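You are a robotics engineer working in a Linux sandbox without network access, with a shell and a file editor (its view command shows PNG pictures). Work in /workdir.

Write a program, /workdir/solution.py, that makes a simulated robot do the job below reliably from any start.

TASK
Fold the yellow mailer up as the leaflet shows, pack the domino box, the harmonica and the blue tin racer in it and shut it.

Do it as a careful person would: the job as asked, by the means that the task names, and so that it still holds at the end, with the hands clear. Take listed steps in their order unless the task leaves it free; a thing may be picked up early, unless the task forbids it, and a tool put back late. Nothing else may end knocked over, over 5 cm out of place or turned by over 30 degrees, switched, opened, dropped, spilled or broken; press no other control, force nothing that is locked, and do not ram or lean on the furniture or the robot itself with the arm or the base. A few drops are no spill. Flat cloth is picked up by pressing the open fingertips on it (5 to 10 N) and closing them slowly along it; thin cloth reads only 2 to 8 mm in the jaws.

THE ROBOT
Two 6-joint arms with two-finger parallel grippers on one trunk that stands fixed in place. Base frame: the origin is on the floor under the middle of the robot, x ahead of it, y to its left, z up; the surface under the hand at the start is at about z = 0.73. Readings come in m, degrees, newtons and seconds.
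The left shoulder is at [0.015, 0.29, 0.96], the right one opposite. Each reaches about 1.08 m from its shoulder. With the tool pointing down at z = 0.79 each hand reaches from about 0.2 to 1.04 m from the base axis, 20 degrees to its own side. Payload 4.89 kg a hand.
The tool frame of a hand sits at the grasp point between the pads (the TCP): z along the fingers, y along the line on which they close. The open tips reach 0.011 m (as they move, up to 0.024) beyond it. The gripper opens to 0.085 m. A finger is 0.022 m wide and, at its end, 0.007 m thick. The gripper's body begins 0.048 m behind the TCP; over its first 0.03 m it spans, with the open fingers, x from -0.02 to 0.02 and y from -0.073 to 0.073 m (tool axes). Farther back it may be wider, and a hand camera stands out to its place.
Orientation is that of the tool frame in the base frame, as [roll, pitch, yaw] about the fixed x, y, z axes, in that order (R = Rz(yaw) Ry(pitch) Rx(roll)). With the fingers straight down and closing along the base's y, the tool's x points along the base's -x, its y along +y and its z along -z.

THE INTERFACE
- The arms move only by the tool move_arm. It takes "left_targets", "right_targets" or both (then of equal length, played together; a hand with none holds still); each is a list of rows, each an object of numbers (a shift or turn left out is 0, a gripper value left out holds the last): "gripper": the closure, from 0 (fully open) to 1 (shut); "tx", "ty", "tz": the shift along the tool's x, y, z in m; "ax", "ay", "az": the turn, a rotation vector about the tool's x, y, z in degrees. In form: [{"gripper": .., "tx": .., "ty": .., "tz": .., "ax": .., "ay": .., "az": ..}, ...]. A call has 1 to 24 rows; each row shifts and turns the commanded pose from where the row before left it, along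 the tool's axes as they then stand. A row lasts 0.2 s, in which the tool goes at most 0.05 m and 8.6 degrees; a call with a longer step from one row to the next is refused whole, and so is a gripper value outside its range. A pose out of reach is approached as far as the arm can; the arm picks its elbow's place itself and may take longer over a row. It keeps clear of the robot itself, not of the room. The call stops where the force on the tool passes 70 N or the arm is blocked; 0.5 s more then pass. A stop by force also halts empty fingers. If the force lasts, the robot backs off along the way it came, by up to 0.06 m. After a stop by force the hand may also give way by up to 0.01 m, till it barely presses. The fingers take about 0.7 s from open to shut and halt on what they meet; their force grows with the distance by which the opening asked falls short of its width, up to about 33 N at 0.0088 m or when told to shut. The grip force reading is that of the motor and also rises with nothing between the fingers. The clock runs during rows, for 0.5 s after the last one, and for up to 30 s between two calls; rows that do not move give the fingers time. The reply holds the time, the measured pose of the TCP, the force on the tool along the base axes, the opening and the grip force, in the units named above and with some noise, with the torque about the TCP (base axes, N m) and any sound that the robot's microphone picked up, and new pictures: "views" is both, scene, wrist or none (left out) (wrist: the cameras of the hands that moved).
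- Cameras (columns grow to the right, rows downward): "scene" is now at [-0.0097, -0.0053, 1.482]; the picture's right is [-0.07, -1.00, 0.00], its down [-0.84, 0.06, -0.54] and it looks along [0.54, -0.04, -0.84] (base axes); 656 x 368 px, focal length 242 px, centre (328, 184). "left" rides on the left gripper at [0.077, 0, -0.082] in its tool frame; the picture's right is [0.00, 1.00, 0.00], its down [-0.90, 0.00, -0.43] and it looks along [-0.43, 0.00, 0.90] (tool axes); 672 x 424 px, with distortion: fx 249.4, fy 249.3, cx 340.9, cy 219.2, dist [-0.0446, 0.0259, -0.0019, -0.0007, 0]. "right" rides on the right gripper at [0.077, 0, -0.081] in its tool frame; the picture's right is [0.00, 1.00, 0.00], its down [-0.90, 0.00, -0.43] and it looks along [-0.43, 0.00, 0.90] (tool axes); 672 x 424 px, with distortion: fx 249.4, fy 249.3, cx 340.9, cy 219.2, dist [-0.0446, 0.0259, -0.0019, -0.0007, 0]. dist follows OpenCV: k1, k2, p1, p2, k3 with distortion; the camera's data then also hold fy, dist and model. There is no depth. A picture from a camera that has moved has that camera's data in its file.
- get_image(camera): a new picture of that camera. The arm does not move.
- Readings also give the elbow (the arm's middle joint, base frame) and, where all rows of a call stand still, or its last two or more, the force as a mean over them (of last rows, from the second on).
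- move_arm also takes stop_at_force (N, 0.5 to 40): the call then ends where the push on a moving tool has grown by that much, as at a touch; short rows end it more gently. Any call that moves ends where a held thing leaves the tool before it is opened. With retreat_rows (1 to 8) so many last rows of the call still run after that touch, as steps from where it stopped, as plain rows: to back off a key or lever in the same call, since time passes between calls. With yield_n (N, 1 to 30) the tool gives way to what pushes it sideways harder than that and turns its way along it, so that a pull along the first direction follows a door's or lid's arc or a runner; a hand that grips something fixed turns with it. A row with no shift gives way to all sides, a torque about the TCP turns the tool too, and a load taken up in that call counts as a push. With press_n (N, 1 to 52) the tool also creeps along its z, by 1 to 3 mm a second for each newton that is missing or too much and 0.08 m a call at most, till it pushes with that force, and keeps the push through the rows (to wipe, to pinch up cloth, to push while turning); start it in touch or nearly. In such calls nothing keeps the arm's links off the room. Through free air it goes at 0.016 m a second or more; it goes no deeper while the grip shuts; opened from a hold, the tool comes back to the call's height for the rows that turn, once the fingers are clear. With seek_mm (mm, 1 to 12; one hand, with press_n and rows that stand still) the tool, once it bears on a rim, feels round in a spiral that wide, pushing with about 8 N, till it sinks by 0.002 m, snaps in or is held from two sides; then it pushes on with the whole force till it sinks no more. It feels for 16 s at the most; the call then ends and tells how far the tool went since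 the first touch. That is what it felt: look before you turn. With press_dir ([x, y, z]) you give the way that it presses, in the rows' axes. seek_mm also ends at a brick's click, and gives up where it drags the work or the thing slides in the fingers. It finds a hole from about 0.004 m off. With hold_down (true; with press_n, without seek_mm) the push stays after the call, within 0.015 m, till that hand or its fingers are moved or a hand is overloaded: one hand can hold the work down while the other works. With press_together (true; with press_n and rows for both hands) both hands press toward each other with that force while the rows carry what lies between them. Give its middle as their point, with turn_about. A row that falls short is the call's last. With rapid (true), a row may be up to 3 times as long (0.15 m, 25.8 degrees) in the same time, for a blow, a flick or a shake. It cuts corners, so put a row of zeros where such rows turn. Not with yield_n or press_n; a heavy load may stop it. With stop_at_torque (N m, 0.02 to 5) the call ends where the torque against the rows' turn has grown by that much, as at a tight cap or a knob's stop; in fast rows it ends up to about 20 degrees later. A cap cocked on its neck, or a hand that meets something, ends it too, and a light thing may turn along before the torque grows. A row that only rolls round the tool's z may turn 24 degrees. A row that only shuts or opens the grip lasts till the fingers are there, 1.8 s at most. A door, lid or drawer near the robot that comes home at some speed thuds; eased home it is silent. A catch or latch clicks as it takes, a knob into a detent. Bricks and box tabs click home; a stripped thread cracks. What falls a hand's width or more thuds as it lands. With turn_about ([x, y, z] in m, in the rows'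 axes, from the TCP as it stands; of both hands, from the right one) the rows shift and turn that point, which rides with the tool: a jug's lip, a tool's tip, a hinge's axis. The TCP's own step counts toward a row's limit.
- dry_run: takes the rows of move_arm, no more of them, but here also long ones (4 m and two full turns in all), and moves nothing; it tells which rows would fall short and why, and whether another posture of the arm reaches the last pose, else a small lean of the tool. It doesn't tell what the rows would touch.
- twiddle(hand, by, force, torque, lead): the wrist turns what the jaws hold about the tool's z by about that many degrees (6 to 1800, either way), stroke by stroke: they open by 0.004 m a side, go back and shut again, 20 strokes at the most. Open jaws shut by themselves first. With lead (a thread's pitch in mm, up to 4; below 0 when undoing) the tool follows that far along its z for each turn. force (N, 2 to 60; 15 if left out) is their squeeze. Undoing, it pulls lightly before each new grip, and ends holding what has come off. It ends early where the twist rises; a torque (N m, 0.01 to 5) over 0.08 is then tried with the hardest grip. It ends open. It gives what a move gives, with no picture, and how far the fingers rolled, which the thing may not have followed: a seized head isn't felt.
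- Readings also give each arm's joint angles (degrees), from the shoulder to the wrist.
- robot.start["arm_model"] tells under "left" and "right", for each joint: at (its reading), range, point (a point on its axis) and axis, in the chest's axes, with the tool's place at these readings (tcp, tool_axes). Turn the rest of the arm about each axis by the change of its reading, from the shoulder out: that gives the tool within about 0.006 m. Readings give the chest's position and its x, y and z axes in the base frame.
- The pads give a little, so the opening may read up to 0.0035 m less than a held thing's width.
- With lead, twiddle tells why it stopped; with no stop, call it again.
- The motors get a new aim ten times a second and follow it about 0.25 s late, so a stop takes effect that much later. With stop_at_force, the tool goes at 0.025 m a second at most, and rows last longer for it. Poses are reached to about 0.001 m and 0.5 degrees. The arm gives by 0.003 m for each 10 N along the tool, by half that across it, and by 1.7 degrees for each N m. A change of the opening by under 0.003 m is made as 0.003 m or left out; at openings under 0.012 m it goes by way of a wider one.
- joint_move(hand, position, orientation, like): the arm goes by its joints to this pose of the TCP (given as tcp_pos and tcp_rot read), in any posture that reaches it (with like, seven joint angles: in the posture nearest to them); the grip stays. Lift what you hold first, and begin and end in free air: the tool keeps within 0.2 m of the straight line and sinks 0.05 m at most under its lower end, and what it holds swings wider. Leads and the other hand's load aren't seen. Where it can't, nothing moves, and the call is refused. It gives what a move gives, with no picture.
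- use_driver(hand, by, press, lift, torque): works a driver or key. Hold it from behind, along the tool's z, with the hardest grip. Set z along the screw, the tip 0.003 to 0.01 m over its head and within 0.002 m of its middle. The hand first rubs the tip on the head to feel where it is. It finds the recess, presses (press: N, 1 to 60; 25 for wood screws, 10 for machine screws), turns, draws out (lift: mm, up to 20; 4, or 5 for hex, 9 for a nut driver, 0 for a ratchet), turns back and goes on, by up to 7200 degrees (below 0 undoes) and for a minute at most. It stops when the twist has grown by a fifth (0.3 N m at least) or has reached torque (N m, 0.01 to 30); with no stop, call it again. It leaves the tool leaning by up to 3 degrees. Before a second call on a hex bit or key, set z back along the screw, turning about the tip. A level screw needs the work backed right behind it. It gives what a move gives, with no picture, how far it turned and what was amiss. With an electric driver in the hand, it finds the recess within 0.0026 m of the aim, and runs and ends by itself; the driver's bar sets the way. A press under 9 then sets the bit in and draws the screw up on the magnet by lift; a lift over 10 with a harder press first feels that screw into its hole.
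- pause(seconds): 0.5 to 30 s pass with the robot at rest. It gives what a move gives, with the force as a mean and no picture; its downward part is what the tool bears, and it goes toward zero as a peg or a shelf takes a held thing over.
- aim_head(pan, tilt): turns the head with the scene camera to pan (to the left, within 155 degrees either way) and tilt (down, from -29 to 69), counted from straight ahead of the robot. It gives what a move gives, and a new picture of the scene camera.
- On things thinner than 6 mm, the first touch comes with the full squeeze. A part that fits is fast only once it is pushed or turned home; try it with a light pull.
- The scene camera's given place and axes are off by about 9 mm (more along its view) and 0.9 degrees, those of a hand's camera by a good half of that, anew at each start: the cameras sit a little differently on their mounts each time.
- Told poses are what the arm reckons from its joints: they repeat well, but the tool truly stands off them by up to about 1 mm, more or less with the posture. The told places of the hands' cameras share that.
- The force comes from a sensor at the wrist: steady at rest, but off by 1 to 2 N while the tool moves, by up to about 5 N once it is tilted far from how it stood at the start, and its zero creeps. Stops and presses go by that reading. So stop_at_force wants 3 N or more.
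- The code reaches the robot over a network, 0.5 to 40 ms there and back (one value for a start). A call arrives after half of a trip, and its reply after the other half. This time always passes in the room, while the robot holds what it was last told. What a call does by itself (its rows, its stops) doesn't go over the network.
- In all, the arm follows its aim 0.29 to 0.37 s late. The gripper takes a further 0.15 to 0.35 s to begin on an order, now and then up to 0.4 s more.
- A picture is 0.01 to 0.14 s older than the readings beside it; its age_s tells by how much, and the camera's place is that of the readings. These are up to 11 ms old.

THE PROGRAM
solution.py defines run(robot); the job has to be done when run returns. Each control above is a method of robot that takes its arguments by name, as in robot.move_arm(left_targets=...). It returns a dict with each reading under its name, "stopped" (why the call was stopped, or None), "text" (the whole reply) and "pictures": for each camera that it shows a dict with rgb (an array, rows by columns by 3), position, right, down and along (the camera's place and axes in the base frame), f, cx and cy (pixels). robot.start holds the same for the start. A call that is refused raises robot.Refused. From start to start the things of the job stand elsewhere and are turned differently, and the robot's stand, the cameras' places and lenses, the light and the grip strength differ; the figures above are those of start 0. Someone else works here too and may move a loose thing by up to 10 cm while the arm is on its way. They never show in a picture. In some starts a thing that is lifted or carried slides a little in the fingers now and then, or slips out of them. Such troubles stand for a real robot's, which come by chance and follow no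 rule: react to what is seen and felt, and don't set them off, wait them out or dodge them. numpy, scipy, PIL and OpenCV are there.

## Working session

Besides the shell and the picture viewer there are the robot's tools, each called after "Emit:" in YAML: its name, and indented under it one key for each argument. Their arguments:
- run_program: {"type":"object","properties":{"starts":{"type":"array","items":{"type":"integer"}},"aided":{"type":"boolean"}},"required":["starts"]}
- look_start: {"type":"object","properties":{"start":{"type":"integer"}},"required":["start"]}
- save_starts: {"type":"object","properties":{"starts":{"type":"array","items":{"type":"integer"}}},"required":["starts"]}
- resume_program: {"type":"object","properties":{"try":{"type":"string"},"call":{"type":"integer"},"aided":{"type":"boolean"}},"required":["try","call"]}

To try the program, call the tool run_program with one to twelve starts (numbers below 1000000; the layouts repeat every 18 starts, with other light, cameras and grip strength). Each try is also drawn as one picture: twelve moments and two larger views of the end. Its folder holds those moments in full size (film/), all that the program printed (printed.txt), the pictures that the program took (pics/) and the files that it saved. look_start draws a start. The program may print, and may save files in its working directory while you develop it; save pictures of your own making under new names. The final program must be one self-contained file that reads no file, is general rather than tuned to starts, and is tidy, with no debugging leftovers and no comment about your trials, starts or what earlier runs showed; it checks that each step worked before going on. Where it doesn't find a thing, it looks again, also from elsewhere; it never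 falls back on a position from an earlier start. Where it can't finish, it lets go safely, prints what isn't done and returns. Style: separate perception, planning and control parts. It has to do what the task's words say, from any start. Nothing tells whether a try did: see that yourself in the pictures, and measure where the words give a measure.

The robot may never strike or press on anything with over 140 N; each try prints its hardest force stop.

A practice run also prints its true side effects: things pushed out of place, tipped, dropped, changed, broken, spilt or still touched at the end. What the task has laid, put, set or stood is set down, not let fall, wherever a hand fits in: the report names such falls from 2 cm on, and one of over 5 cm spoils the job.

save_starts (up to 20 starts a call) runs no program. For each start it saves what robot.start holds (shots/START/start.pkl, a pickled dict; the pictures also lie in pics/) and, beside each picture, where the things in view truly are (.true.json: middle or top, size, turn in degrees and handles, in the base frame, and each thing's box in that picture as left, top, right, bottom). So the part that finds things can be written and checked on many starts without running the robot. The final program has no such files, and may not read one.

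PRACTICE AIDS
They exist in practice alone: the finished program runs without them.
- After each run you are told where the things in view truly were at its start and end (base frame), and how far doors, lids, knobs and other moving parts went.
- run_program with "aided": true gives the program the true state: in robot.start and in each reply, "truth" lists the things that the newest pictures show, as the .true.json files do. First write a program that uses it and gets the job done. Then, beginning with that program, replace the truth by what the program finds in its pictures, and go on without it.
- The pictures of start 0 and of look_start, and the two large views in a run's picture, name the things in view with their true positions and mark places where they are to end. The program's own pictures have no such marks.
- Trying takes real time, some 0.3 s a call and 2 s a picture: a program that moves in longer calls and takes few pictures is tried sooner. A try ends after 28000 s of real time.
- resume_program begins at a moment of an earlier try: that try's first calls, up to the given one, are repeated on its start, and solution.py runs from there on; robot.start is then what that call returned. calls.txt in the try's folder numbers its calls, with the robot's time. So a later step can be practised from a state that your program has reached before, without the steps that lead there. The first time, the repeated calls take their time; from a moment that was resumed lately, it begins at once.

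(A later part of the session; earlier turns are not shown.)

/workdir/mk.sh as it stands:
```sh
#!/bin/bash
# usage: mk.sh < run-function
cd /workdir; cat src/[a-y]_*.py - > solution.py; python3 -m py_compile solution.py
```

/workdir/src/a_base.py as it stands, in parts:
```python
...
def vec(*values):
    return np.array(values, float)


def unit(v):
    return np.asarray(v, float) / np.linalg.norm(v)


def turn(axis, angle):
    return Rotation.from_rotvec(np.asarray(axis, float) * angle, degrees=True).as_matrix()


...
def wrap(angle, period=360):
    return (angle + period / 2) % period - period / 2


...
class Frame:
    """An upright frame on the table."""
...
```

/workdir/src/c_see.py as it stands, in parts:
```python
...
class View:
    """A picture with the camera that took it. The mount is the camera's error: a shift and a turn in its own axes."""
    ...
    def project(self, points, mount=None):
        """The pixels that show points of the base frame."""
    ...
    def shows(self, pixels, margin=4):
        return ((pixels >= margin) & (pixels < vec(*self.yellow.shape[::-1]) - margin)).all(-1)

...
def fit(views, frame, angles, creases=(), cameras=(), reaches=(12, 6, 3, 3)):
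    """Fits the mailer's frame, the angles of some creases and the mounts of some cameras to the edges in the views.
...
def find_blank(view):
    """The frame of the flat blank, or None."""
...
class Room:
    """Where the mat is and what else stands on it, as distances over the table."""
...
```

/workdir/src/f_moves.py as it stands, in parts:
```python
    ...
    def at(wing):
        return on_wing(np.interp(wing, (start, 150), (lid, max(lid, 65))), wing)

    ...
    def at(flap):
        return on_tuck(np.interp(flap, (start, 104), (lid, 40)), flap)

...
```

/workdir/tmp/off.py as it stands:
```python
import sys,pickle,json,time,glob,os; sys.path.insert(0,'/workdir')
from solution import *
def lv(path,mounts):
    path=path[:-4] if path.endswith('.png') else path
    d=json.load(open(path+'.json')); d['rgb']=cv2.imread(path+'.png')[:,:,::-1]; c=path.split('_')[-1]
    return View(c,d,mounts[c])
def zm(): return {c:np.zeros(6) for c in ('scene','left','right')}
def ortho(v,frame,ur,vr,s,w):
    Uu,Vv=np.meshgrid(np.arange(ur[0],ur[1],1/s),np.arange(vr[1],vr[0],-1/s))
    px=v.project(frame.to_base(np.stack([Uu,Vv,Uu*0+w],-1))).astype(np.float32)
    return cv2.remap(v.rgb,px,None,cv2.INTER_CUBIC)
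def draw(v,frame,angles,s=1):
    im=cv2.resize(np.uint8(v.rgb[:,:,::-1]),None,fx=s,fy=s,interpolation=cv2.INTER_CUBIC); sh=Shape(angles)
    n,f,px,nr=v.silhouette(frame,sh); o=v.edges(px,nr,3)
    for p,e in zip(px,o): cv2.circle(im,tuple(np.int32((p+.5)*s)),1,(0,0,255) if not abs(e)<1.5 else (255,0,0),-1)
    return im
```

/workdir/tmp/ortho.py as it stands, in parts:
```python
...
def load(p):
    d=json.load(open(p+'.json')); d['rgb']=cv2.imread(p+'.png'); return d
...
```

View /workdir/tmp/a.png

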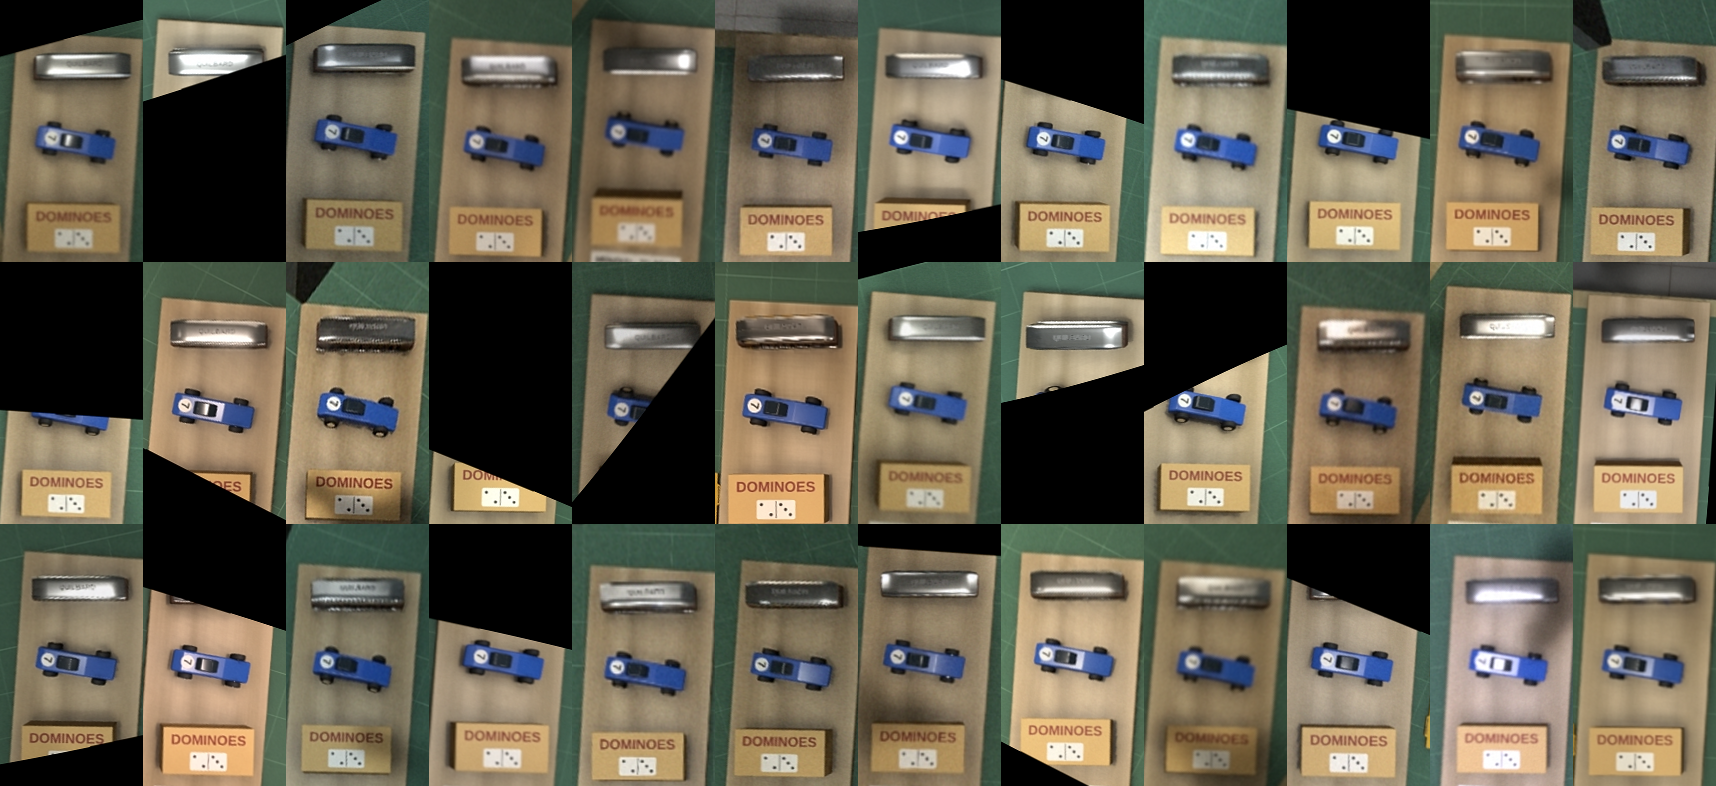

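View /workdir/tmp/b.png

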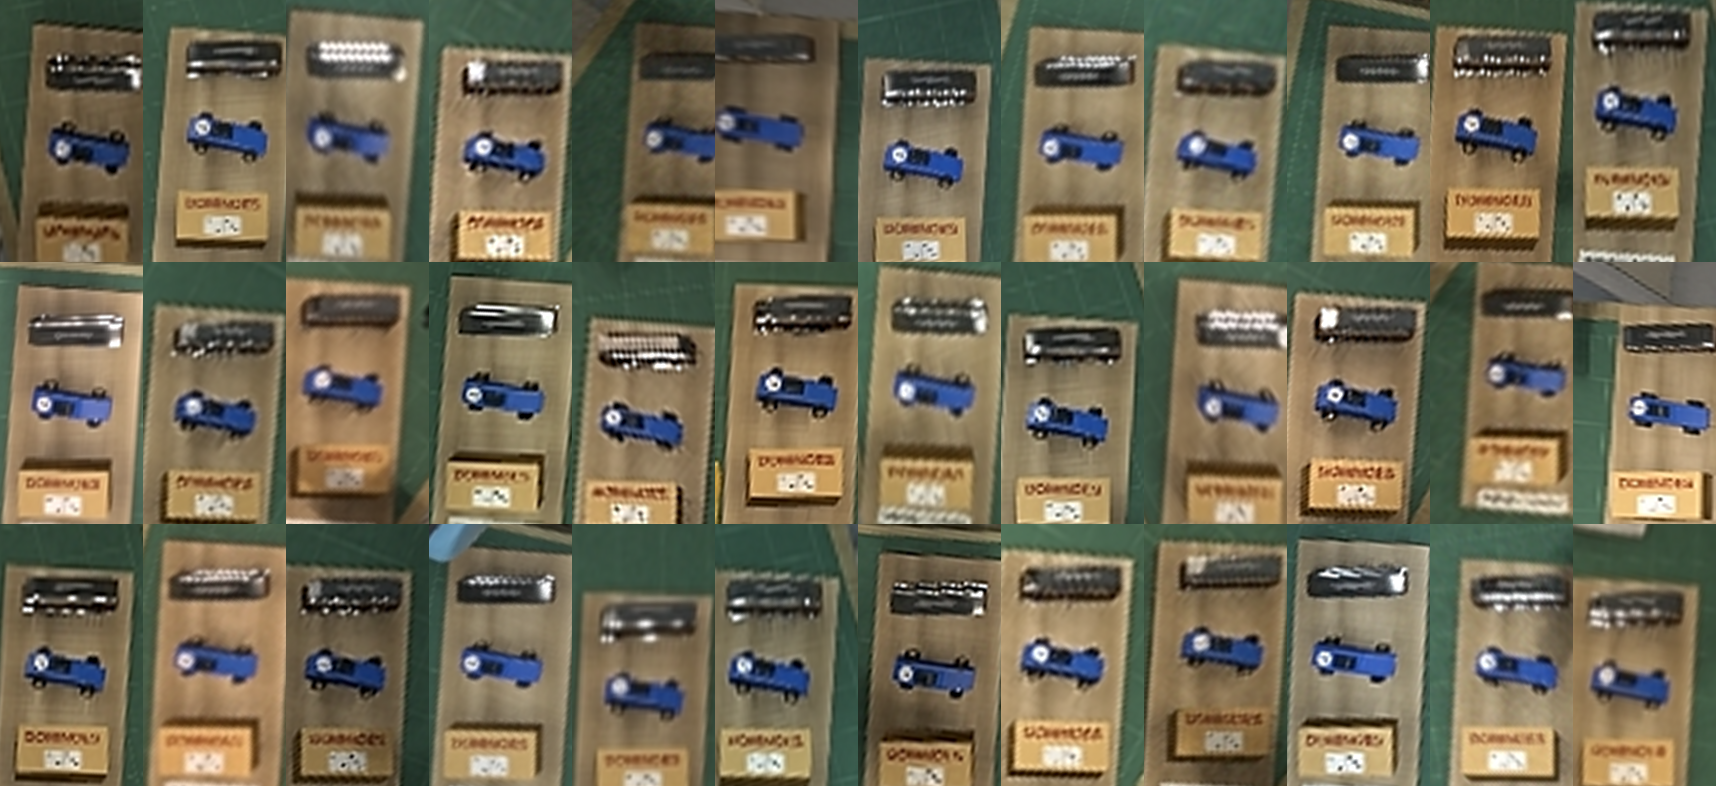

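```bash
cd /workdir && grep -A16 '^#23[67]' runs/040_start1/log.txt | head -24 | cut -c1-200; python3 - <<'E'
import pickle,cv2,numpy as np,glob
for f in sorted(glob.glob('runs/040_start1/look*.pkl'))[-10:]:
    d=pickle.load(open(f,'rb')); print(f[-7:],[(k[:4],v['centre'],v['yaw'],v['tilt']) for k,v in d['things'].items() if k in('harmonica','domino box','blue tin racer')])
E
grep -l -i 'slid\|left the tool' runs/*/log.txt runs/*/printed.txt 2>/dev/null | tr '\n' ' '; grep -h 'left the tool' runs/*/log.txt runs/*/printed.txt | cut -c1-150 | head -20
```

```text
#236 true_pack  476 r [240.    0.4 150.2] e [-0.   0.4  0.2] 0.2 F [ 0. -0.  0.] w85   
#237 true_pack  479 r [427.2  30.4 150.2] e [0.1 0.7 0.2] 0.3 F [-0. -0. -0.] w85   
#240 pick       481 r [426.8  29.7 114.3] e [-0.3  0.   0.6] 0.3 F [0. 0. 0.] w54   
#241 pick       482 r [426.8  28.8  23. ] e [-0.3 -0.9 -0.7] 0.2 F [-0. -0.  0.] w54   
#242 pick       484 r [426.6  29.   23.1] e [-0.5 -0.6 -0.6] 0.3 F [-0. -0. -0.] w28   
#243 pick       486 r [427.3  29.  107.2] e [0. 0. 0.] 0.0 F [-1. -0. -0.] w0 stopped in row 5 (right hand): the held thing left the tool; the comma  
slipped
#244 true_pack  489 r [239.8  -0.1 150. ] e [-0.2 -0.1  0. ] 0.3 F [-1. -0. -0.] w85   
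#245 true_pack  492 r [424.5  20.  149.5] e [-0.1 -0.7 -0.5] 0.5 F [-0. -0.  0.] w85   
#248 pick       493 r [425.4  21.3 113.5] e [ 0.8  0.5 -0.2] 0.3 F [0. 1. 1.] w54   
#249 pick       495 r [424.2  21.   24. ] e [-0.4  0.2  0.3] 0.3 F [-0.  0. -1.] w54   
#250 pick       497 r [424.2  21.   24. ] e [-0.4  0.2  0.3] 0.2 F [-0. -0. -1.] w28   
#251 pick       499 r [424.3  20.8 128.8] e [0. 0. 0.] 0.0 F [ 0. -1. -0.] w0 stopped in row 6 (right hand): the held thing left the tool; the comma  
slipped
#252 true_pack  502 r [239.8   0.  150. ] e [-0.2  0.   0. ] 0.1 F [ 0. -0. -1.] w85   
#253 true_pack  505 r [423.5  11.7 150. ] e [ 0.4 -0.2  0. ] 0.2 F [-0.  1. -0.] w85   
#256 pick       506 r [422.6  12.3 113.8] e [-0.5  0.4  0.1] 0.6 F [ 0. -0.  1.] w54   
#257 pick       509 r [423.8  11.1  24. ] e [ 0.6 -0.8  0.3] 0.2 F [-0.  0.  0.] w54   
239.pkl [('domi', [0.343, -0.237, 0.748], -109.0, 0), ('harm', [0.501, -0.301, 0.748], -108.0, 0), ('blue', [0.426, -0.271, 0.748], -118.0, 0)]
247.pkl [('domi', [0.343, -0.237, 0.748], -109.0, 0), ('harm', [0.492, -0.299, 0.748], -109.0, 0), ('blue', [0.426, -0.271, 0.748], -118.0, 0)]
255.pkl [('domi', [0.343, -0.237, 0.748], -109.0, 0), ('harm', [0.483, -0.298, 0.748], -113.0, 0), ('blue', [0.427, -0.271, 0.748], -118.0, 0)]
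260.pkl [('domi', [0.343, -0.237, 0.748], -109.0, 0), ('harm', [0.483, -0.297, 0.854], -113.0, 0), ('blue', [0.427, -0.271, 0.748], -118.0, 0)]
268.pkl [('domi', [0.343, -0.237, 0.748], -109.0, 0), ('harm', [0.453, 0.176, 0.743], -177.0, 0), ('blue', [0.427, -0.271, 0.748], -118.0, 0)]
273.pkl [('domi', [0.343, -0.237, 0.748], -109.0, 0), ('harm', [0.453, 0.176, 0.743], -177.0, 0), ('blue', [0.427, -0.271, 0.853], -118.0, 0)]
281.pkl [('domi', [0.343, -0.237, 0.748], -109.0, 0), ('harm', [0.453, 0.176, 0.743], -177.0, 0), ('blue', [0.457, 0.07, 0.743], -176.0, 0)]
286.pkl [('domi', [0.343, -0.237, 0.853], -109.0, 0), ('harm', [0.453, 0.176, 0.743], -177.0, 0), ('blue', [0.457, 0.07, 0.743], -176.0, 0)]
295.pkl [('domi', [0.454, 0.126, 0.743], -177.0, 0), ('harm', [0.453, 0.176, 0.743], -177.0, 0), ('blue', [0.457, 0.07, 0.743], -176.0, 0)]
306.pkl [('domi', [0.455, 0.125, 0.744], -177.0, 0), ('harm', [0.453, 0.176, 0.744], -177.0, 0), ('blue', [0.458, 0.07, 0.744], -176.0, 0)]
runs/040_start1/log.txt runs/019_start14/printed.txt runs/031_start14/printed.txt #243 pick       486 r [427.3  29.  107.2] e [0. 0. 0.] 0.0 F [-1. -0. -0.] w0 stopped in row 5 (right hand): the held thing left the tool; the comma  
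#251 pick       499 r [424.3  20.8 128.8] e [0. 0. 0.] 0.0 F [ 0. -1. -0.] w0 stopped in row 6 (right hand): the held thing left the tool; the comma  
roll_side 234.3 l [-89.3  -0.2  46.7] e [0. 0. 0.] F [ 1. -1.  2.] w44 stopped in row 4 (left hand): the held thing left the tool;   fw=86 bw=34 lfe=9
FAILED the left hand did not get through: stopped in row 4 (left hand): the held thing left the tool; the commanded pose is now the measured one
pick      375.9 r [332.4 252.9 118.7] e [0. 0. 0.] F [ 1. -1. -0.] w0 stopped in row 6 (right hand): the held thing left the tool;  
```

```bash
cd /workdir && cat >> tmp/off.py <<'E'
def looks(path):
    d=pickle.load(open(path,'rb')); return d,[View(p['camera'],p,d['mounts'][p['camera']]) for p in d['pics']]
def truth(i):
    d={}
    for f in glob.glob(f'/workdir/shots/{i}/pics/*.true.json'):
        t=json.load(open(f)); t=t['things'] if isinstance(t,dict) else t
        d.update({x['name']:x for x in t})
    return d
E
cat > tmp/t7.py <<'E'
from off import *
rows=[]
for fs in (('6/look218','6/look231','6/look244'),('1/look239','1/look268','1/look281')):
    tiles=[]
    for f,n in zip(fs,('harmonica','blue tin racer','domino box')):
        d,vs=looks(f'runs/040_start{f}.pkl'); x=d['things'][n]; c=np.array(x['centre'])*1000
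        o=ortho(vs[0],Frame(c[0],c[1],x['yaw']),(-70,70),(-45,45),3.5,28); im=np.uint8(np.clip(o,0,255))[:,:,::-1].copy()
        for k in range(-60,61,10): cv2.line(im,(int((70+k)*3.5),0),(int((70+k)*3.5),8+8*(k==0)),(0,0,255)); cv2.line(im,(0,int((45+k)*3.5)),(8+8*(k==0),int((45+k)*3.5)),(0,0,255))
        tiles.append(im)
    rows.append(np.hstack(tiles))
d,vs=looks('runs/040_start1/look306.pkl'); print([v.camera for v in vs]); F=Frame(*d['frame'])
rows.append(np.hstack([np.uint8(np.clip(ortho(v,F,(-122.5,122.5),(-80,80),2,22),0,255))[:,:,::-1] for v in vs]))
cv2.imwrite('tmp/a.png',np.vstack(rows))
E
python3 tmp/t7.py
```

```text
['scene', 'left', 'right']
```

View /workdir/tmp/a.png

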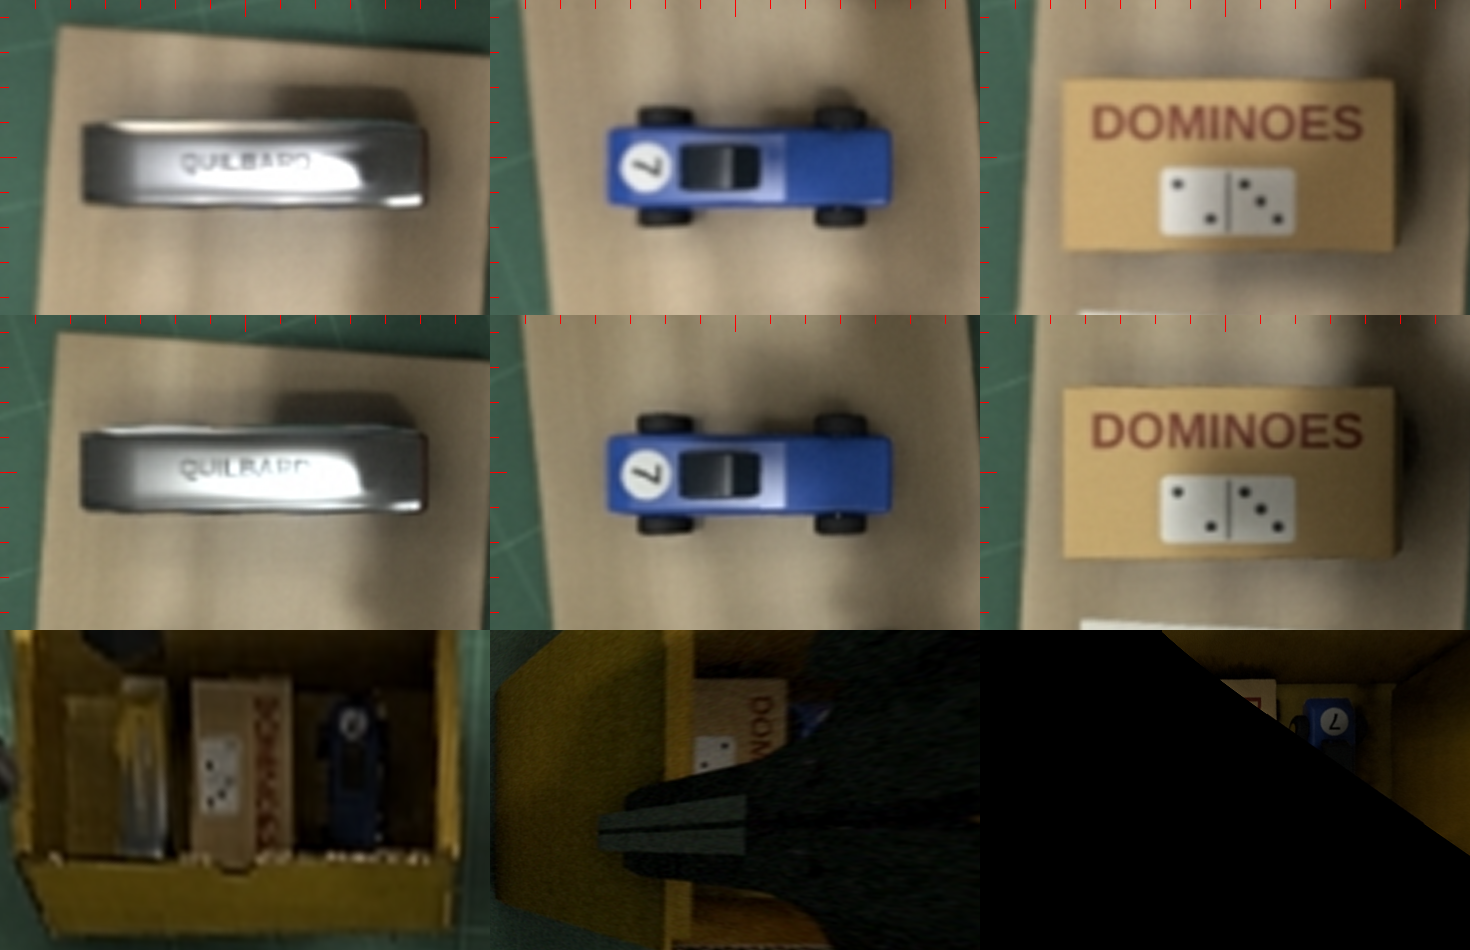

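```bash
cd /workdir && cat > src/c_things.py <<'E'


# ---------------------------------------------------------------- perception: the things to pack

BLUE, PALE, RED, LIGHT = range(4)

# A thing has a length, a width, a width where it is gripped, a height at which its marks are seen, marks, a place
# along U in the box, and the least score of a sighting. A mark is a patch (across, length, width) that has more of a
# feature than the rim round it, and the weight of that.
Thing = namedtuple('Thing', 'name length width grip top marks slot least')
THINGS = (
    Thing('harmonica', 102, 28, 28, 17, [(PALE, 0, 100, 26, 5, 4), (LIGHT, 0, 102, 28, 5, -0.25)], -56, 0.3),
    Thing('racer', 85, 36, 24, 14, [(BLUE, 0, 81, 23, 6, 1.5)], 56, 0.3),
    Thing('domino box', 96, 50, 50, 20, [(PALE, -10.5, 38, 19, 4, 1.5), (RED, 12, 78, 11, 5, 8), (PALE, 0, 96, 50, 5, -2)], -2, 0.3))


def features(rgb):
    red, green, blue = rgb.transpose(2, 0, 1)
    total = red + green + blue + 12
    return np.dstack([np.clip(((blue - red) / total - 0.05) / 0.1, 0, 1), -np.sqrt(np.ptp(rgb, axis=2) / total + 0.01),
                      np.clip((red - green) / total, 0, 1), np.log(total)])


def template(thing, yaw, step):
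    """The weights with which the features round a place add up to the score of a thing that lies there."""
    span = np.arange(-int(62 / step), int(62 / step) + 1) * step
    along, across, _ = np.moveaxis(np.stack(np.meshgrid(span, span, 0, indexing='ij'), -1)[:, :, 0] @ turn(W, yaw), -1, 0)
    weights = np.zeros((len(span), len(span), 4), np.float32)
    for feature, offset, length, width, rim, weight in thing.marks:
        outside = np.maximum(abs(along) - length / 2, abs(across - offset) - width / 2)
        patch, both = (np.clip(0.5 - (outside - grown) / step, 0, 1) for grown in (0, rim))
        weights[..., feature] += weight * (patch / patch.sum() - (both - patch) / (both - patch).sum())
    return weights


def spot(view, thing, centre, radius, step, yaws, allowed=None):
    """The best match of a thing that lies at the centre's height within a radius of it: its frame and its score."""
    count, rim = int(radius / step), int(62 / step)
    span = np.arange(-count - rim, count + rim + 1) * step
    places = centre + np.stack(np.meshgrid(span, span, 0, indexing='ij'), -1)[:, :, 0]
    pixels = view.project(places + W * thing.top).astype(np.float32)
    image = features(cv2.remap(view.rgb, pixels, None, cv2.INTER_LINEAR, borderMode=cv2.BORDER_REPLICATE))
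    places, pixels = places[rim:-rim, rim:-rim], pixels[rim:-rim, rim:-rim]
    scores = np.array([cv2.matchTemplate(image, template(thing, yaw, step), cv2.TM_CCORR) for yaw in yaws])
    scores *= view.shows(pixels, 10) & (True if allowed is None else allowed(places))
    best, *at = np.unravel_index(scores.argmax(), scores.shape)
    x, y, z = places[tuple(at)]
    return Frame(x, y, yaws[best], z), scores.max()
E
./mk.sh </dev/null; cat > tmp/t8.py <<'E'
from off import *
N={'harmonica':'harmonica','racer':'blue tin racer','domino box':'domino box'}
for i in range(36):
    s=pickle.load(open(f'shots/{i}/start.pkl','rb')); m=zm(); vs=[View(c,s['pictures'][c],m[c]) for c in m]; d=truth(i)
    f=find_blank(vs[0]); f=fit(vs,f,{},cameras=tuple(m))[0]; room=Room(vs[0],f); out=[]
    for v in (vs[0],vs[2]):
      for th in THINGS:
        x=d[N[th.name]]; c=np.array(x['centre'])*1000; t0=time.time()
        if not v.shows(v.project(c),25): out.append(' '*20); continue
        ok=lambda P:(room.at(room.support,P)>0)
        F,sc=spot(v,th,vec(560,-100,738),400,4,np.arange(0,360 if th.name[0]=='d' else 180,10),ok)
        _,s2=spot(v,th,vec(560,-100,738),400,4,np.arange(0,360 if th.name[0]=='d' else 180,10),lambda P:ok(P)&(np.linalg.norm((P-c)[...,:2],axis=-1)>55))
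        e=np.linalg.norm((F.origin-c)[:2]); out.append('%3.0f%s%3.0f %.2f/%.2f |'%(e,'!' if e>30 else ' ',wrap(F.yaw-x['yaw'],180),sc,s2))
    print('%2d'%i,*out,'%.1f'%(time.time()-t0))
E
python3 tmp/t8.py
```

```text
 0   6  -5 0.48/0.37 |   4  -5 0.97/0.16 | 435!-74 0.61/0.61 |   1  -5 0.46/0.44 |   2   5 0.70/0.22 | 365! -4 0.63/0.63 | 0.5
 1   5  -2 0.53/0.50 |   7   8 0.93/0.15 |  21  -1 0.61/0.56 |                                                                0.0
 2 332!-63 0.44/0.44 |  13  -3 1.02/0.22 | 257!-62 0.52/0.52 | 394!-23 0.77/0.77 |  11  -3 0.89/0.19 |   6  -2 0.62/0.62 | 0.5
 3  17  -7 0.48/0.40 |  18   3 0.97/0.22 | 402! 74 0.60/0.60 | 291!-77 0.51/0.51 |  11   3 0.90/0.29 | 536!-36 0.58/0.58 | 0.5
 4   4   4 0.51/0.37 |   8  -6 0.99/0.24 | 181! 55 0.55/0.55 | 367! 84 0.49/0.49 |   6   4 0.92/0.19 | 159! 65 0.59/0.59 | 0.5
 5   3  -4 0.54/0.36 |   6  -4 0.92/0.24 |   4  -3 0.50/0.39 |   1  -4 0.52/0.39 |   2  -4 0.87/0.17 |   4  -3 0.53/0.43 | 0.5
 6 471!-78 0.55/0.55 |   9  12 0.85/0.22 | 487!-87 0.62/0.62 | 487!-38 0.66/0.66 |   4   2 0.94/0.26 |                      0.0
 7  12   3 0.56/0.51 |  10  -7 0.93/0.21 | 333! 74 0.57/0.57 |                        6   3 0.93/0.19 | 347!-66 0.57/0.57 | 0.5
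 8   2   0 0.53/0.39 |   5   0 0.99/0.14 |   2   1 0.45/0.35 | 285!-80 0.50/0.50 |   6   0 0.91/0.23 |   5   1 0.65/0.45 | 0.5
 9   8  -2 0.53/0.45 |   4  -2 0.86/0.24 | 344! 69 0.62/0.62 |                                           303!-21 0.74/0.74 | 0.5
10   4  -1 0.51/0.39 |   7  -1 0.98/0.20 |  20   0 0.73/0.58 | 356!-61 0.57/0.57 |   2  -1 0.96/0.21 |   0   0 0.64/0.55 | 0.5
11 305!-74 0.51/0.51 |   7   6 0.95/0.16 | 485! 87 0.57/0.57 | 422!-34 0.74/0.74 |  13  -4 0.92/0.31 | 499!-33 0.63/0.63 | 0.5
12   4   6 0.48/0.40 |   4  -4 0.97/0.16 | 403! 87 0.56/0.56 |                                             4  -3 0.63/0.55 | 0.5
13   7   3 0.48/0.41 |   9   3 1.00/0.19 | 336! 54 0.56/0.56 | 153! 83 0.44/0.44 |  41!  3 0.49/0.43 |                      0.0
14   6   4 0.45/0.36 |   8   4 0.92/0.15 | 443! 65 0.53/0.53 |   4  -6 0.57/0.40 |   4  -6 0.88/0.20 |   3  -5 0.70/0.59 | 0.5
15   4  -2 0.51/0.47 |   3  -2 0.91/0.20 | 277! 59 0.57/0.57 |                                                                0.0
16 288!-57 0.38/0.38 |  13   3 0.99/0.32 |   5   4 0.56/0.45 | 247! 23 0.48/0.48 |                                           0.0
17   3  -3 0.50/0.38 |   7   7 0.89/0.20 |  20  -2 0.74/0.68 | 204!-63 0.50/0.50 |   7  -3 0.88/0.38 | 328!-62 0.68/0.68 | 0.5
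18   6  -5 0.44/0.38 |   7  -5 0.96/0.17 | 362!-74 0.56/0.56 |   1  -5 0.47/0.46 |   5  -5 0.84/0.21 | 360! -4 0.59/0.59 | 0.5
19 301!-82 0.55/0.55 |   9   8 0.86/0.41 |  23  -1 0.70/0.57 | 370!-32 0.74/0.74 |                                           0.0
20   6  -3 0.39/0.36 |   9  -3 0.98/0.14 | 262!-62 0.51/0.51 |                       17  -3 0.77/0.20 |   4  -2 0.62/0.57 | 0.5
21   6   3 0.52/0.45 |   6   3 0.94/0.19 |  19   4 0.62/0.58 | 471! -7 0.42/0.42 |   6   3 0.83/0.16 | 368! 84 0.60/0.60 | 0.5
22  12  -6 0.42/0.36 |  18  -6 0.94/0.31 |  25   5 0.52/0.51 |   8   4 0.47/0.46 |   9   4 0.83/0.26 | 178! 85 0.66/0.66 | 0.5
23   7  -4 0.65/0.44 |  14  -4 0.95/0.34 |   4  -3 0.57/0.51 | 491! 36 0.57/0.57 |   7  -4 0.58/0.30 |   6  -3 0.56/0.55 | 0.5
24   1   2 0.48/0.45 |   4   2 0.98/0.19 |  17   3 0.74/0.61 | 488!-38 0.59/0.59 |   9   2 0.76/0.39 |                      0.0
25   9   3 0.44/0.39 |   6   3 0.95/0.22 | 331! 74 0.52/0.52 |                        6   3 0.68/0.19 |   6   4 0.59/0.57 | 0.5
26  12   0 0.58/0.43 |  11   0 0.94/0.26 |   4   1 0.68/0.49 | 545!-60 0.40/0.40 |   6   0 0.90/0.26 |   7   1 0.62/0.49 | 0.5
27   7  -2 0.59/0.53 |   6  -2 0.89/0.24 | 292! 69 0.61/0.61 |                        4  -2 0.84/0.19 | 432!-41 0.66/0.66 | 0.5
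28   4  -1 0.49/0.39 |   6   9 0.95/0.17 |  16   0 0.57/0.52 | 354!-61 0.64/0.64 |   2  -1 0.90/0.22 |   4   0 0.63/0.60 | 0.5
29 322! 26 0.50/0.50 |  11   6 0.85/0.22 | 628! -3 0.54/0.54 | 429!-34 0.67/0.67 |   7  -4 0.81/0.29 |   6  -3 0.64/0.61 | 0.5
30   7   6 0.47/0.43 |   4  -4 0.92/0.20 |  23  -3 0.70/0.64 | 632!-64 0.55/0.55 |   2  -4 0.85/0.26 | 479!-63 0.67/0.67 | 0.5
31   8   3 0.51/0.38 |   6   3 0.98/0.20 |  20   4 0.63/0.60 | 251!-87 0.54/0.54 |   0   3 0.54/0.26 | 492!-56 0.66/0.66 | 0.5
32   4   4 0.47/0.38 |   8   4 0.96/0.18 | 388! 55 0.60/0.60 | 297! 84 0.38/0.38 |   8   4 0.88/0.18 | 440! 85 0.62/0.62 | 0.5
33 504! 68 0.51/0.51 |   6 -12 0.79/0.24 | 279! 59 0.64/0.64 |                       11  -2 0.80/0.21 | 424!-51 0.65/0.65 | 0.5
34  12   3 0.48/0.43 |  12   3 0.96/0.30 |   6   4 0.44/0.40 | 460! 13 0.52/0.52 |   6  -7 0.51/0.34 |   7   4 0.54/0.44 | 0.5
35  12   7 0.39/0.35 |   6   7 0.86/0.15 | 305! 78 0.58/0.58 |   3  -3 0.46/0.45 |   4  -3 0.63/0.29 | 298!-82 0.65/0.65 | 0.5
```

```bash
cd /workdir && cat > src/c_things.py <<'E'


# ---------------------------------------------------------------- perception: the things to pack

BLUE, PALE, RED = range(3)

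# A thing has a length, a width, a width where it is gripped, a place along U in the box, a height at which its marks
# are seen, and marks. A mark is a patch (its offset across, length, width) that has more of a feature than what
# lies on each side of it, by about the contrast given.
Thing = namedtuple('Thing', 'name length width grip slot top marks')
THINGS = (Thing('harmonica', 102, 28, 28, -56, 17, [(PALE, 0, 100, 26, 0.13)]),
          Thing('racer', 85, 36, 24, 56, 14, [(BLUE, 0, 81, 23, 0.6)]),
          Thing('domino box', 96, 50, 50, -2, 20, [(PALE, -10.5, 38, 19, 0.16), (RED, 12, 78, 11, 0.025)]))


def features(rgb):
    red, green, blue = rgb.transpose(2, 0, 1)
    total = red + green + blue + 12
    return (np.clip(((blue - red) / total - 0.05) / 0.1, 0, 1), -np.sqrt(np.ptp(rgb, axis=2) / total + 0.01),
            np.clip((red - green) / total, 0, 1))


def square(count, step):
    span = np.arange(-count, count + 1) * step
    return np.stack(np.meshgrid(span, span, 0, indexing='ij'), -1)[:, :, 0]


def contrasts(images, thing, yaw, step):
    """For each side of each mark, how much it stands out at each place if the thing lies there."""
    def patch(u, v, length, width):
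        inside = np.clip(0.5 - np.maximum(abs(along - u) - length / 2, abs(across - v) - width / 2) / step, 0, 1)
        return np.float32(inside / inside.sum())

    along, across, _ = np.moveaxis(square(int(62 / step), step) @ turn(W, yaw), -1, 0)
    for feature, v, length, width, usual in thing.marks:
        sides = [patch(end * length / 4, v, length / 2, width) - patch(end * length / 4, v + flank * (width / 2 + 4), length / 2, 6)
                 for end in (-1, 1) for flank in (-1, 1)]
        sides += [patch(end * (length / 2 - 8), v, 16, width) - patch(end * (length / 2 + 4), v, 6, width) for end in (-1, 1)]
        yield from (cv2.matchTemplate(images[feature], side, cv2.TM_CCORR) / usual for side in sides)


def spot(view, thing, centre, radius, step, yaws, allowed=None):
    """The best match of a thing that lies at the centre's height within a radius of it: its frame and its score."""
    rim = int(62 / step)
    places = centre + square(int(radius / step) + rim, step)
    pixels = view.project(places + W * thing.top).astype(np.float32)
    images = features(cv2.remap(view.rgb, pixels, None, cv2.INTER_LINEAR, borderMode=cv2.BORDER_REPLICATE))
    places, pixels, scores = places[rim:-rim, rim:-rim], pixels[rim:-rim, rim:-rim], []
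    for yaw in yaws:
        sides = np.tanh(list(contrasts(images, thing, yaw, step)))
        scores.append((sides.min(0) + sides.mean(0)) / 2)
    scores = np.array(scores) * (view.shows(pixels, 10) & (True if allowed is None else allowed(places)))
    best, *at = np.unravel_index(scores.argmax(), scores.shape)
    x, y, z = places[tuple(at)]
    return Frame(x, y, yaws[best], z), scores.max()
E
./mk.sh </dev/null; python3 tmp/t8.py
```

```text
 0   5  -5 0.60/0.47 |   6  -5 0.71/0.12 |   1  -4 0.55/0.30 |   1  -5 0.76/0.64 |   2  -5 0.53/0.13 |   1  -4 0.80/0.31 | 0.5
 1   9  -2 0.64/0.57 |   9   8 0.65/0.12 |   3  -1 0.79/0.33 |                                                                0.0
 2 204! -3 0.63/0.63 |  13  -3 0.77/0.10 |  10  -2 0.44/0.20 | 218! -3 0.69/0.69 |  11  -3 0.76/0.11 |  11  -2 0.78/0.30 | 0.5
 3  13   3 0.55/0.51 |  18   3 0.76/0.13 |  13  -6 0.75/0.35 |   9   3 0.76/0.43 |  11   3 0.70/0.16 |  12   4 0.75/0.31 | 0.5
 4   4   4 0.54/0.48 |   9  -6 0.68/0.14 |   3   5 0.63/0.25 |   4   4 0.68/0.40 |   6   4 0.72/0.12 |   6  -5 0.70/0.29 | 0.5
 5 233! -4 0.62/0.62 |   6   6 0.60/0.14 |   4  -3 0.71/0.31 |   1  -4 0.73/0.63 |   2   6 0.61/0.12 |   4  -3 0.76/0.27 | 0.5
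 6 243! -8 0.74/0.74 |   9   2 0.72/0.11 |   5   3 0.87/0.32 |   5   2 0.70/0.44 |   4   2 0.69/0.14 |                      0.0
 7 212! -7 0.68/0.68 |  10  -7 0.66/0.12 |   7   4 0.67/0.27 |                        6   3 0.77/0.13 |   4   4 0.83/0.25 | 0.5
 8 238!  0 0.66/0.66 |   5   0 0.74/0.12 |   5   1 0.76/0.34 | 225!  0 0.63/0.63 |   2   0 0.66/0.13 |   5   1 0.84/0.24 | 0.5
 9   8   8 0.65/0.65 |   4  -2 0.62/0.13 |   4  -1 0.75/0.24 |                                             4  -1 0.79/0.40 | 0.5
10   5  -1 0.52/0.45 |   7  -1 0.72/0.11 |   4   0 0.75/0.33 |   1  -1 0.68/0.40 |   4  -1 0.69/0.13 |   0   0 0.77/0.34 | 0.5
11 240! -4 0.70/0.70 |   7   6 0.73/0.13 |   2  -3 0.74/0.27 |   1  -4 0.69/0.63 |  13  -4 0.69/0.14 |   2  -3 0.76/0.34 | 0.5
12   4  -4 0.63/0.56 |   4  -4 0.69/0.12 |   4  -3 0.68/0.28 |                                             4  -3 0.77/0.34 | 0.5
13 242! -7 0.57/0.57 |   9   3 0.77/0.13 |   5   4 0.73/0.27 |   4  -7 0.64/0.32 |   6  -7 0.38/0.20 |                      0.0
14   6   4 0.38/0.37 |  10   4 0.68/0.10 |   6   5 0.66/0.33 |   0   4 0.71/0.47 |   4   4 0.68/0.12 |   3  -5 0.80/0.37 | 0.5
15 218! -2 0.69/0.69 |   1  -2 0.65/0.12 |   3  -1 0.73/0.22 |                                                                0.0
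16 239! -7 0.46/0.46 |  13   3 0.65/0.16 |   5   4 0.71/0.28 |   4   3 0.68/0.36 |                                           0.0
17 234! -3 0.60/0.60 |   7   7 0.67/0.14 |   4   8 0.77/0.32 |   6  -3 0.60/0.33 |   7  -3 0.67/0.16 |   4  -2 0.74/0.43 | 0.5
18 212! -5 0.61/0.61 |   7  -5 0.69/0.12 |   3  -4 0.43/0.28 |   1  -5 0.66/0.62 |   5  -5 0.63/0.12 |   1  -4 0.77/0.30 | 0.5
19 240! -2 0.71/0.71 |   7   8 0.64/0.20 |  10  -1 0.77/0.22 |   9  -2 0.71/0.53 |                                           0.0
20   9  -3 0.59/0.49 |   9  -3 0.71/0.12 |   4  -2 0.49/0.27 |                        6  -3 0.56/0.12 |   2  -2 0.83/0.29 | 0.5
21   6   3 0.65/0.45 |   7   3 0.75/0.12 |   5   4 0.74/0.32 |   1   3 0.59/0.32 |   2   3 0.63/0.12 |   5   4 0.71/0.32 | 0.5
22  13  -6 0.46/0.41 |  18   4 0.64/0.15 |   9   5 0.55/0.33 |   8   4 0.67/0.36 |   9   4 0.69/0.14 |   9   5 0.71/0.31 | 0.5
23 234! -4 0.75/0.75 |  18  -4 0.72/0.16 |   6  -3 0.77/0.29 |   3  -4 0.77/0.72 |   2  -4 0.45/0.20 |   4  -3 0.68/0.25 | 0.5
24 234! -8 0.51/0.51 |   4   2 0.73/0.13 |   6   3 0.71/0.27 |   4   2 0.71/0.46 |   6   2 0.53/0.18 |                      0.0
25   8   3 0.55/0.35 |   8   3 0.67/0.13 |   3   4 0.61/0.27 |                       10   3 0.50/0.12 |   3  -6 0.82/0.30 | 0.5
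26 236!  0 0.62/0.62 |  11   0 0.76/0.13 |   7   1 0.79/0.31 | 226!  0 0.58/0.58 |   6   0 0.71/0.12 |   7   1 0.84/0.24 | 0.5
27   7  -2 0.76/0.73 |   6  -2 0.64/0.13 |   3  -1 0.76/0.24 |                        4  -2 0.65/0.10 |   6  -1 0.76/0.28 | 0.5
28   8  -1 0.59/0.51 |   7   9 0.67/0.11 |   0   0 0.68/0.23 |   3  -1 0.74/0.57 |   2  -1 0.70/0.12 |   4   0 0.79/0.29 | 0.5
29 244! -4 0.67/0.67 |  11   6 0.63/0.11 |   5  -3 0.73/0.25 |   5  -4 0.64/0.58 |   6  -4 0.66/0.16 |   2  -3 0.79/0.32 | 0.5
30   7  -4 0.67/0.53 |   4  -4 0.70/0.14 |   2  -3 0.67/0.23 |   2  -4 0.80/0.55 |   2  -4 0.70/0.16 |   2  -3 0.74/0.46 | 0.5
31 237! -7 0.51/0.51 |   6   3 0.78/0.11 |   2   4 0.71/0.32 |   2   3 0.62/0.41 |   0   3 0.44/0.17 |   2   4 0.77/0.29 | 0.5
32   6   4 0.49/0.40 |   8   4 0.76/0.11 |   3  -5 0.72/0.28 |   4   4 0.53/0.48 |   8  -6 0.65/0.13 |   3  -5 0.79/0.33 | 0.5
33 219! -2 0.69/0.69 |   9  -2 0.64/0.14 |   8  -1 0.77/0.23 |                       11  -2 0.65/0.12 |  10  -1 0.82/0.30 | 0.5
34 238! -7 0.63/0.63 |  12   3 0.65/0.15 |   6   4 0.81/0.26 | 223! -7 0.64/0.64 |   4   3 0.40/0.18 |   7   4 0.76/0.23 | 0.5
35  14   7 0.53/0.39 |   8   7 0.54/0.13 |   6  -2 0.62/0.27 |   3  -3 0.67/0.44 |   2  -3 0.46/0.17 |   0  -2 0.74/0.33 | 0.5
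```

```bash
cd /workdir && cat > tmp/t9.py <<'E'
from off import *
th=THINGS[0]; A=[];B=[]; tiles=[]
for i in range(36):
    s=pickle.load(open(f'shots/{i}/start.pkl','rb')); m=zm(); vs=[View(c,s['pictures'][c],m[c]) for c in m]; d=truth(i)
    f=find_blank(vs[0]); f=fit(vs,f,{},cameras=tuple(m))[0]
    h=np.array(d['harmonica']['centre'])*1000; dm=np.array(d['domino box']['centre'])*1000; lab=dm+unit(dm-h)*52
    for v in (vs[0],vs[2]):
        for c,L in ((h,A),(lab,B)):
            if not v.shows(v.project(c),25): continue
            F,sc=spot(v,th,vec(*c[:2],738),30,3,d['harmonica']['yaw']+np.arange(-9,10,3))
            if sc<0.4: continue
            o=ortho(v,F,(-60,60),(-24,24),1,17); lum=o.sum(2); ins=lum[10:-10,9:-9]; fl=max(lum[:6].mean(),lum[-6:].mean())
            L.append([*np.percentile(ins,(5,15,30,50))/fl,min(ins[:,:8].mean(),ins[:,-8:].mean())/fl,np.exp(np.log(ins).mean())/fl,v.camera=='scene'])
np.set_printoptions(precision=2,suppress=True)
for L in (A,B):
    L=np.array(L)
    for k in (0,1): print(np.percentile(L[L[:,-1]==k],(0,10,50,90,100),axis=0)[:,:-1],(L[:,-1]==k).sum())
E
python3 tmp/t9.py
```

```text
[[0.34 0.4  0.49 0.65 0.3   nan]
 [0.36 0.45 0.53 0.66 0.47  nan]
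 [0.42 0.53 0.68 0.85 0.55  nan]
 [0.54 0.66 0.86 1.16 0.73  nan]
 [0.58 0.79 1.06 1.32 1.19  nan]] 26
[[0.09 0.2  0.28 0.37 0.33  nan]
 [0.13 0.25 0.32 0.42 0.35  nan]
 [0.29 0.37 0.44 0.57 0.5   nan]
 [0.45 0.54 0.64 0.75 0.66  nan]
 [0.57 0.6  0.73 1.03 0.81  nan]] 33
[[0.   0.53 0.82 1.13 0.68  nan]
 [0.45 0.54 0.92 1.16 0.9   nan]
 [0.54 0.67 1.03 1.2  1.06  nan]
 [0.61 0.96 1.07 1.31 1.15  nan]
 [0.92 1.02 1.1  1.39 1.18  nan]] 23
[[0.3  0.44 0.77 0.99 0.9   nan]
 [0.35 0.54 0.8  1.12 0.97  nan]
 [0.48 0.71 1.03 1.37 1.26  nan]
 [0.8  0.96 1.14 1.44 1.4   nan]
 [0.95 1.03 1.19 1.6  1.43  nan]] 32/workdir/tmp/t9.py:13: RuntimeWarning: invalid value encountered in log
  L.append([*np.percentile(ins,(5,15,30,50))/fl,min(ins[:,:8].mean(),ins[:,-8:].mean())/fl,np.exp(np.log(ins).mean())/fl,v.camera=='scene'])
/workdir/tmp/t9.py:13: RuntimeWarning: divide by zero encountered in log
  L.append([*np.percentile(ins,(5,15,30,50))/fl,min(ins[:,:8].mean(),ins[:,-8:].mean())/fl,np.exp(np.log(ins).mean())/fl,v.camera=='scene'])
```

```bash
cd /workdir && sed -n '/^== #125/,/^== #170/p' runs/040_start6/log.txt | cut -c1-175; python3 - <<'E'
import pickle,cv2,numpy as np
ims=[]
for n in (144,170):
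    d=pickle.load(open(f'runs/040_start6/look{n}.pkl','rb')); ims.append(np.hstack([cv2.copyMakeBorder(p['rgb'][:,:,::-1],0,424-p['rgb'].shape[0],0,0,0) for p in d['pics']]))
cv2.imwrite('tmp/a.png',cv2.resize(np.vstack(ims),None,fx=.8,fy=.8,interpolation=cv2.INTER_AREA))
E
```

```text
== #125 ears at 451,103,-93 err [1.1 0.8] 0.7 share 0.63 cpu 0.4 front=92/84 back=87/81 flap=-4/5 ear+-=17/92 ear--=39/91 ear-+=88/89
#126 hold       284 r [-24.7  -8.4  12.7] e [ 0.3 -0.4  0.3] 0.1 F [-1.  1. -0.] w0   
#127 hold       286 r [-24.7  -7.5   6.2] e [-2.1  0.5 13.7] 0.2 F [-10.  -8.  34.] w0   
#128 hold       287 r [-24.5  -7.5   6.3] e [-0.9  2.8 15.5] 0.6 F [-7. -3. 36.] w0   
#129 hold       287 r [-24.5  -7.5   6.3] e [-0.9  3.6 16.7] 0.8 F [-6. -1. 38.] w0   
#130 pry        291 l [256.3  -1.2   3.2] e [-0.  -1.2  0.2] 0.4 F [-0.  0.  1.] w0   
#131 pry        293 l [248.4   0.3  -0.3] e [1.6 0.3 0.7] 0.1 F [ 3. -1.  2.] w0   
#132 pry        294 l [248.3   0.2  -0.1] e [5.1 0.2 0.9] 0.7 F [16. -1.  2.] w0   
#133 pry        296 l [243.2   0.2  26. ] e [5.6 0.2 1.7] 0.7 F [17. -1.  4.] w0   inn-=12 top-=11
#134 pry        298 l [186.4   0.2  58.6] e [ 0.8  0.2 -0.1] 0.2 F [ 2. -1.  0.] w0   inn-=72 out-=6
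#135 pry        300 l [189.2   0.   70.8] e [ 0.8 -0.2  0.2] 0.2 F [ 1. -0. -2.] w0   inn-=63 top-=9 out-=13
#136 scoop      303 l [215.8   0.2   9.7] e [ 0.5  0.2 -0.3] 0.3 F [ 1.  0. -1.] w60   inn-=34 top-=-1 out-=0
#137 scoop      305 l [163.    0.2  32. ] e [-0.1  0.2  1.4] 0.1 F [ 2. -0.  1.] w60   inn-=64 top-=8
#138 scoop      306 l [174.2   0.7  40.1] e [-1.1  0.7  1.1] 0.5 F [-3.  1.  0.] w3   inn-=72 out-=8
#139 pinch      308 l [174.3   0.6  40.2] e [-1.   0.6  1.2] 0.5 F [-3.  0.  0.] w3   
#140 raise_side 310 l [105.9   0.2 102.6] e [ 0.2  0.2 -1.4] 0.3 F [  1.  -1. -13.] w3   inn-=6 top-=-3 out-=87
#141 raise_side 311 l [155.6   0.8 154.7] e [-0.1  0.8  0.7] 0.4 F [ 0. -0. -0.] w62   inn-=28 top-=1
== #144 wall at 450,105,-94 err [1.4 2.3] 0.6 share 0.53 cpu 0.4 front=92/84 back=87/81 flap=-4/5 ear+-=17/91 ear--=39/91 out-=39/87 top-=2/1 inn-=32/28
#145 roll_side  314 l [242.3   0.3  74.3] e [-0.7  0.3 -0. ] 0.3 F [-0. -0.  0.] w62   out-=40
#146 roll_side  316 l [152.    0.5 113.4] e [0.2 0.5 0.1] 0.1 F [ 1.  0. -0.] w62   inn-=38 top-=3 out-=68
#147 roll_side  319 l [95.7  0.7 69.3] e [0.7 0.7 0. ] 0.1 F [0. 1. 2.] w59   inn-=87 top-=12 out-=81
#152 roll_side  328 l [94.4  0.3 34.1] e [-1.6  0.3  2.1] 0.3 F [-4.  0.  2.] w22   inn-=132 top-=26 out-=90 back=84
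#153 roll_side  330 l [ 96.7 -23.7  18.3] e [-1.3  1.3  1.3] 0.5 F [-3.  2.  2.] w18   inn-=126 top-=46
#154 roll_side  332 l [ 98.5 -23.8  16.8] e [-1.5  1.2 -0.2] 0.3 F [-6.  2. -1.] w12   inn-=123 top-=54
#159 bear       340 l [ 99.4 -23.5   8. ] e [-0.6  5.  11. ] 1.3 F [-1.  2. 34.] w10   inn-=92 top-=88 back=88 front=88
#160 bear       341 l [ 99.3 -23.6   7.8] e [-0.7  4.9 16.8] 1.3 F [-0. -2. 50.] w10   inn-=89 top-=92
#162 roll_side  346 l [ 99.5 -24.9  10.7] e [ 0.2 -1.3 -1. ] 0.6 F [ 1. -2. -2.] w10   
#163 roll_side  347 l [ 99.  -24.3  11.5] e [-0.3 -0.7 -0.2] 0.8 F [-0. -1. -1.] w50   
#164 roll_side  349 l [ 99.5 -23.7 111. ] e [ 0.2 -0.1 -0.7] 0.7 F [-1. -1. -1.] w50   
#165 unhold     350 r [-65.7  -3.5 112.7] e [ 0.1  0.2 -1.5] 0.3 F [ 0. -1. -0.] w0   
#166 park       352 l [185.8  41.7 183.2] e [ 0.8  1.7 -1.8] 0.8 F [-1. -1. -0.] w0   
#167 park       356 r [-185.1   40.1  183.7] e [-0.1  0.1 -1.3] 0.2 F [ 0. -1.  0.] w0   
== #170 wall at 452,106,-93 err [1.8 1.1] 0.0 share 0.72 cpu 0.3 front=92/88 lid=-38/-42 flap=-4/5 ear+-=17/91 ear--=39/90
```

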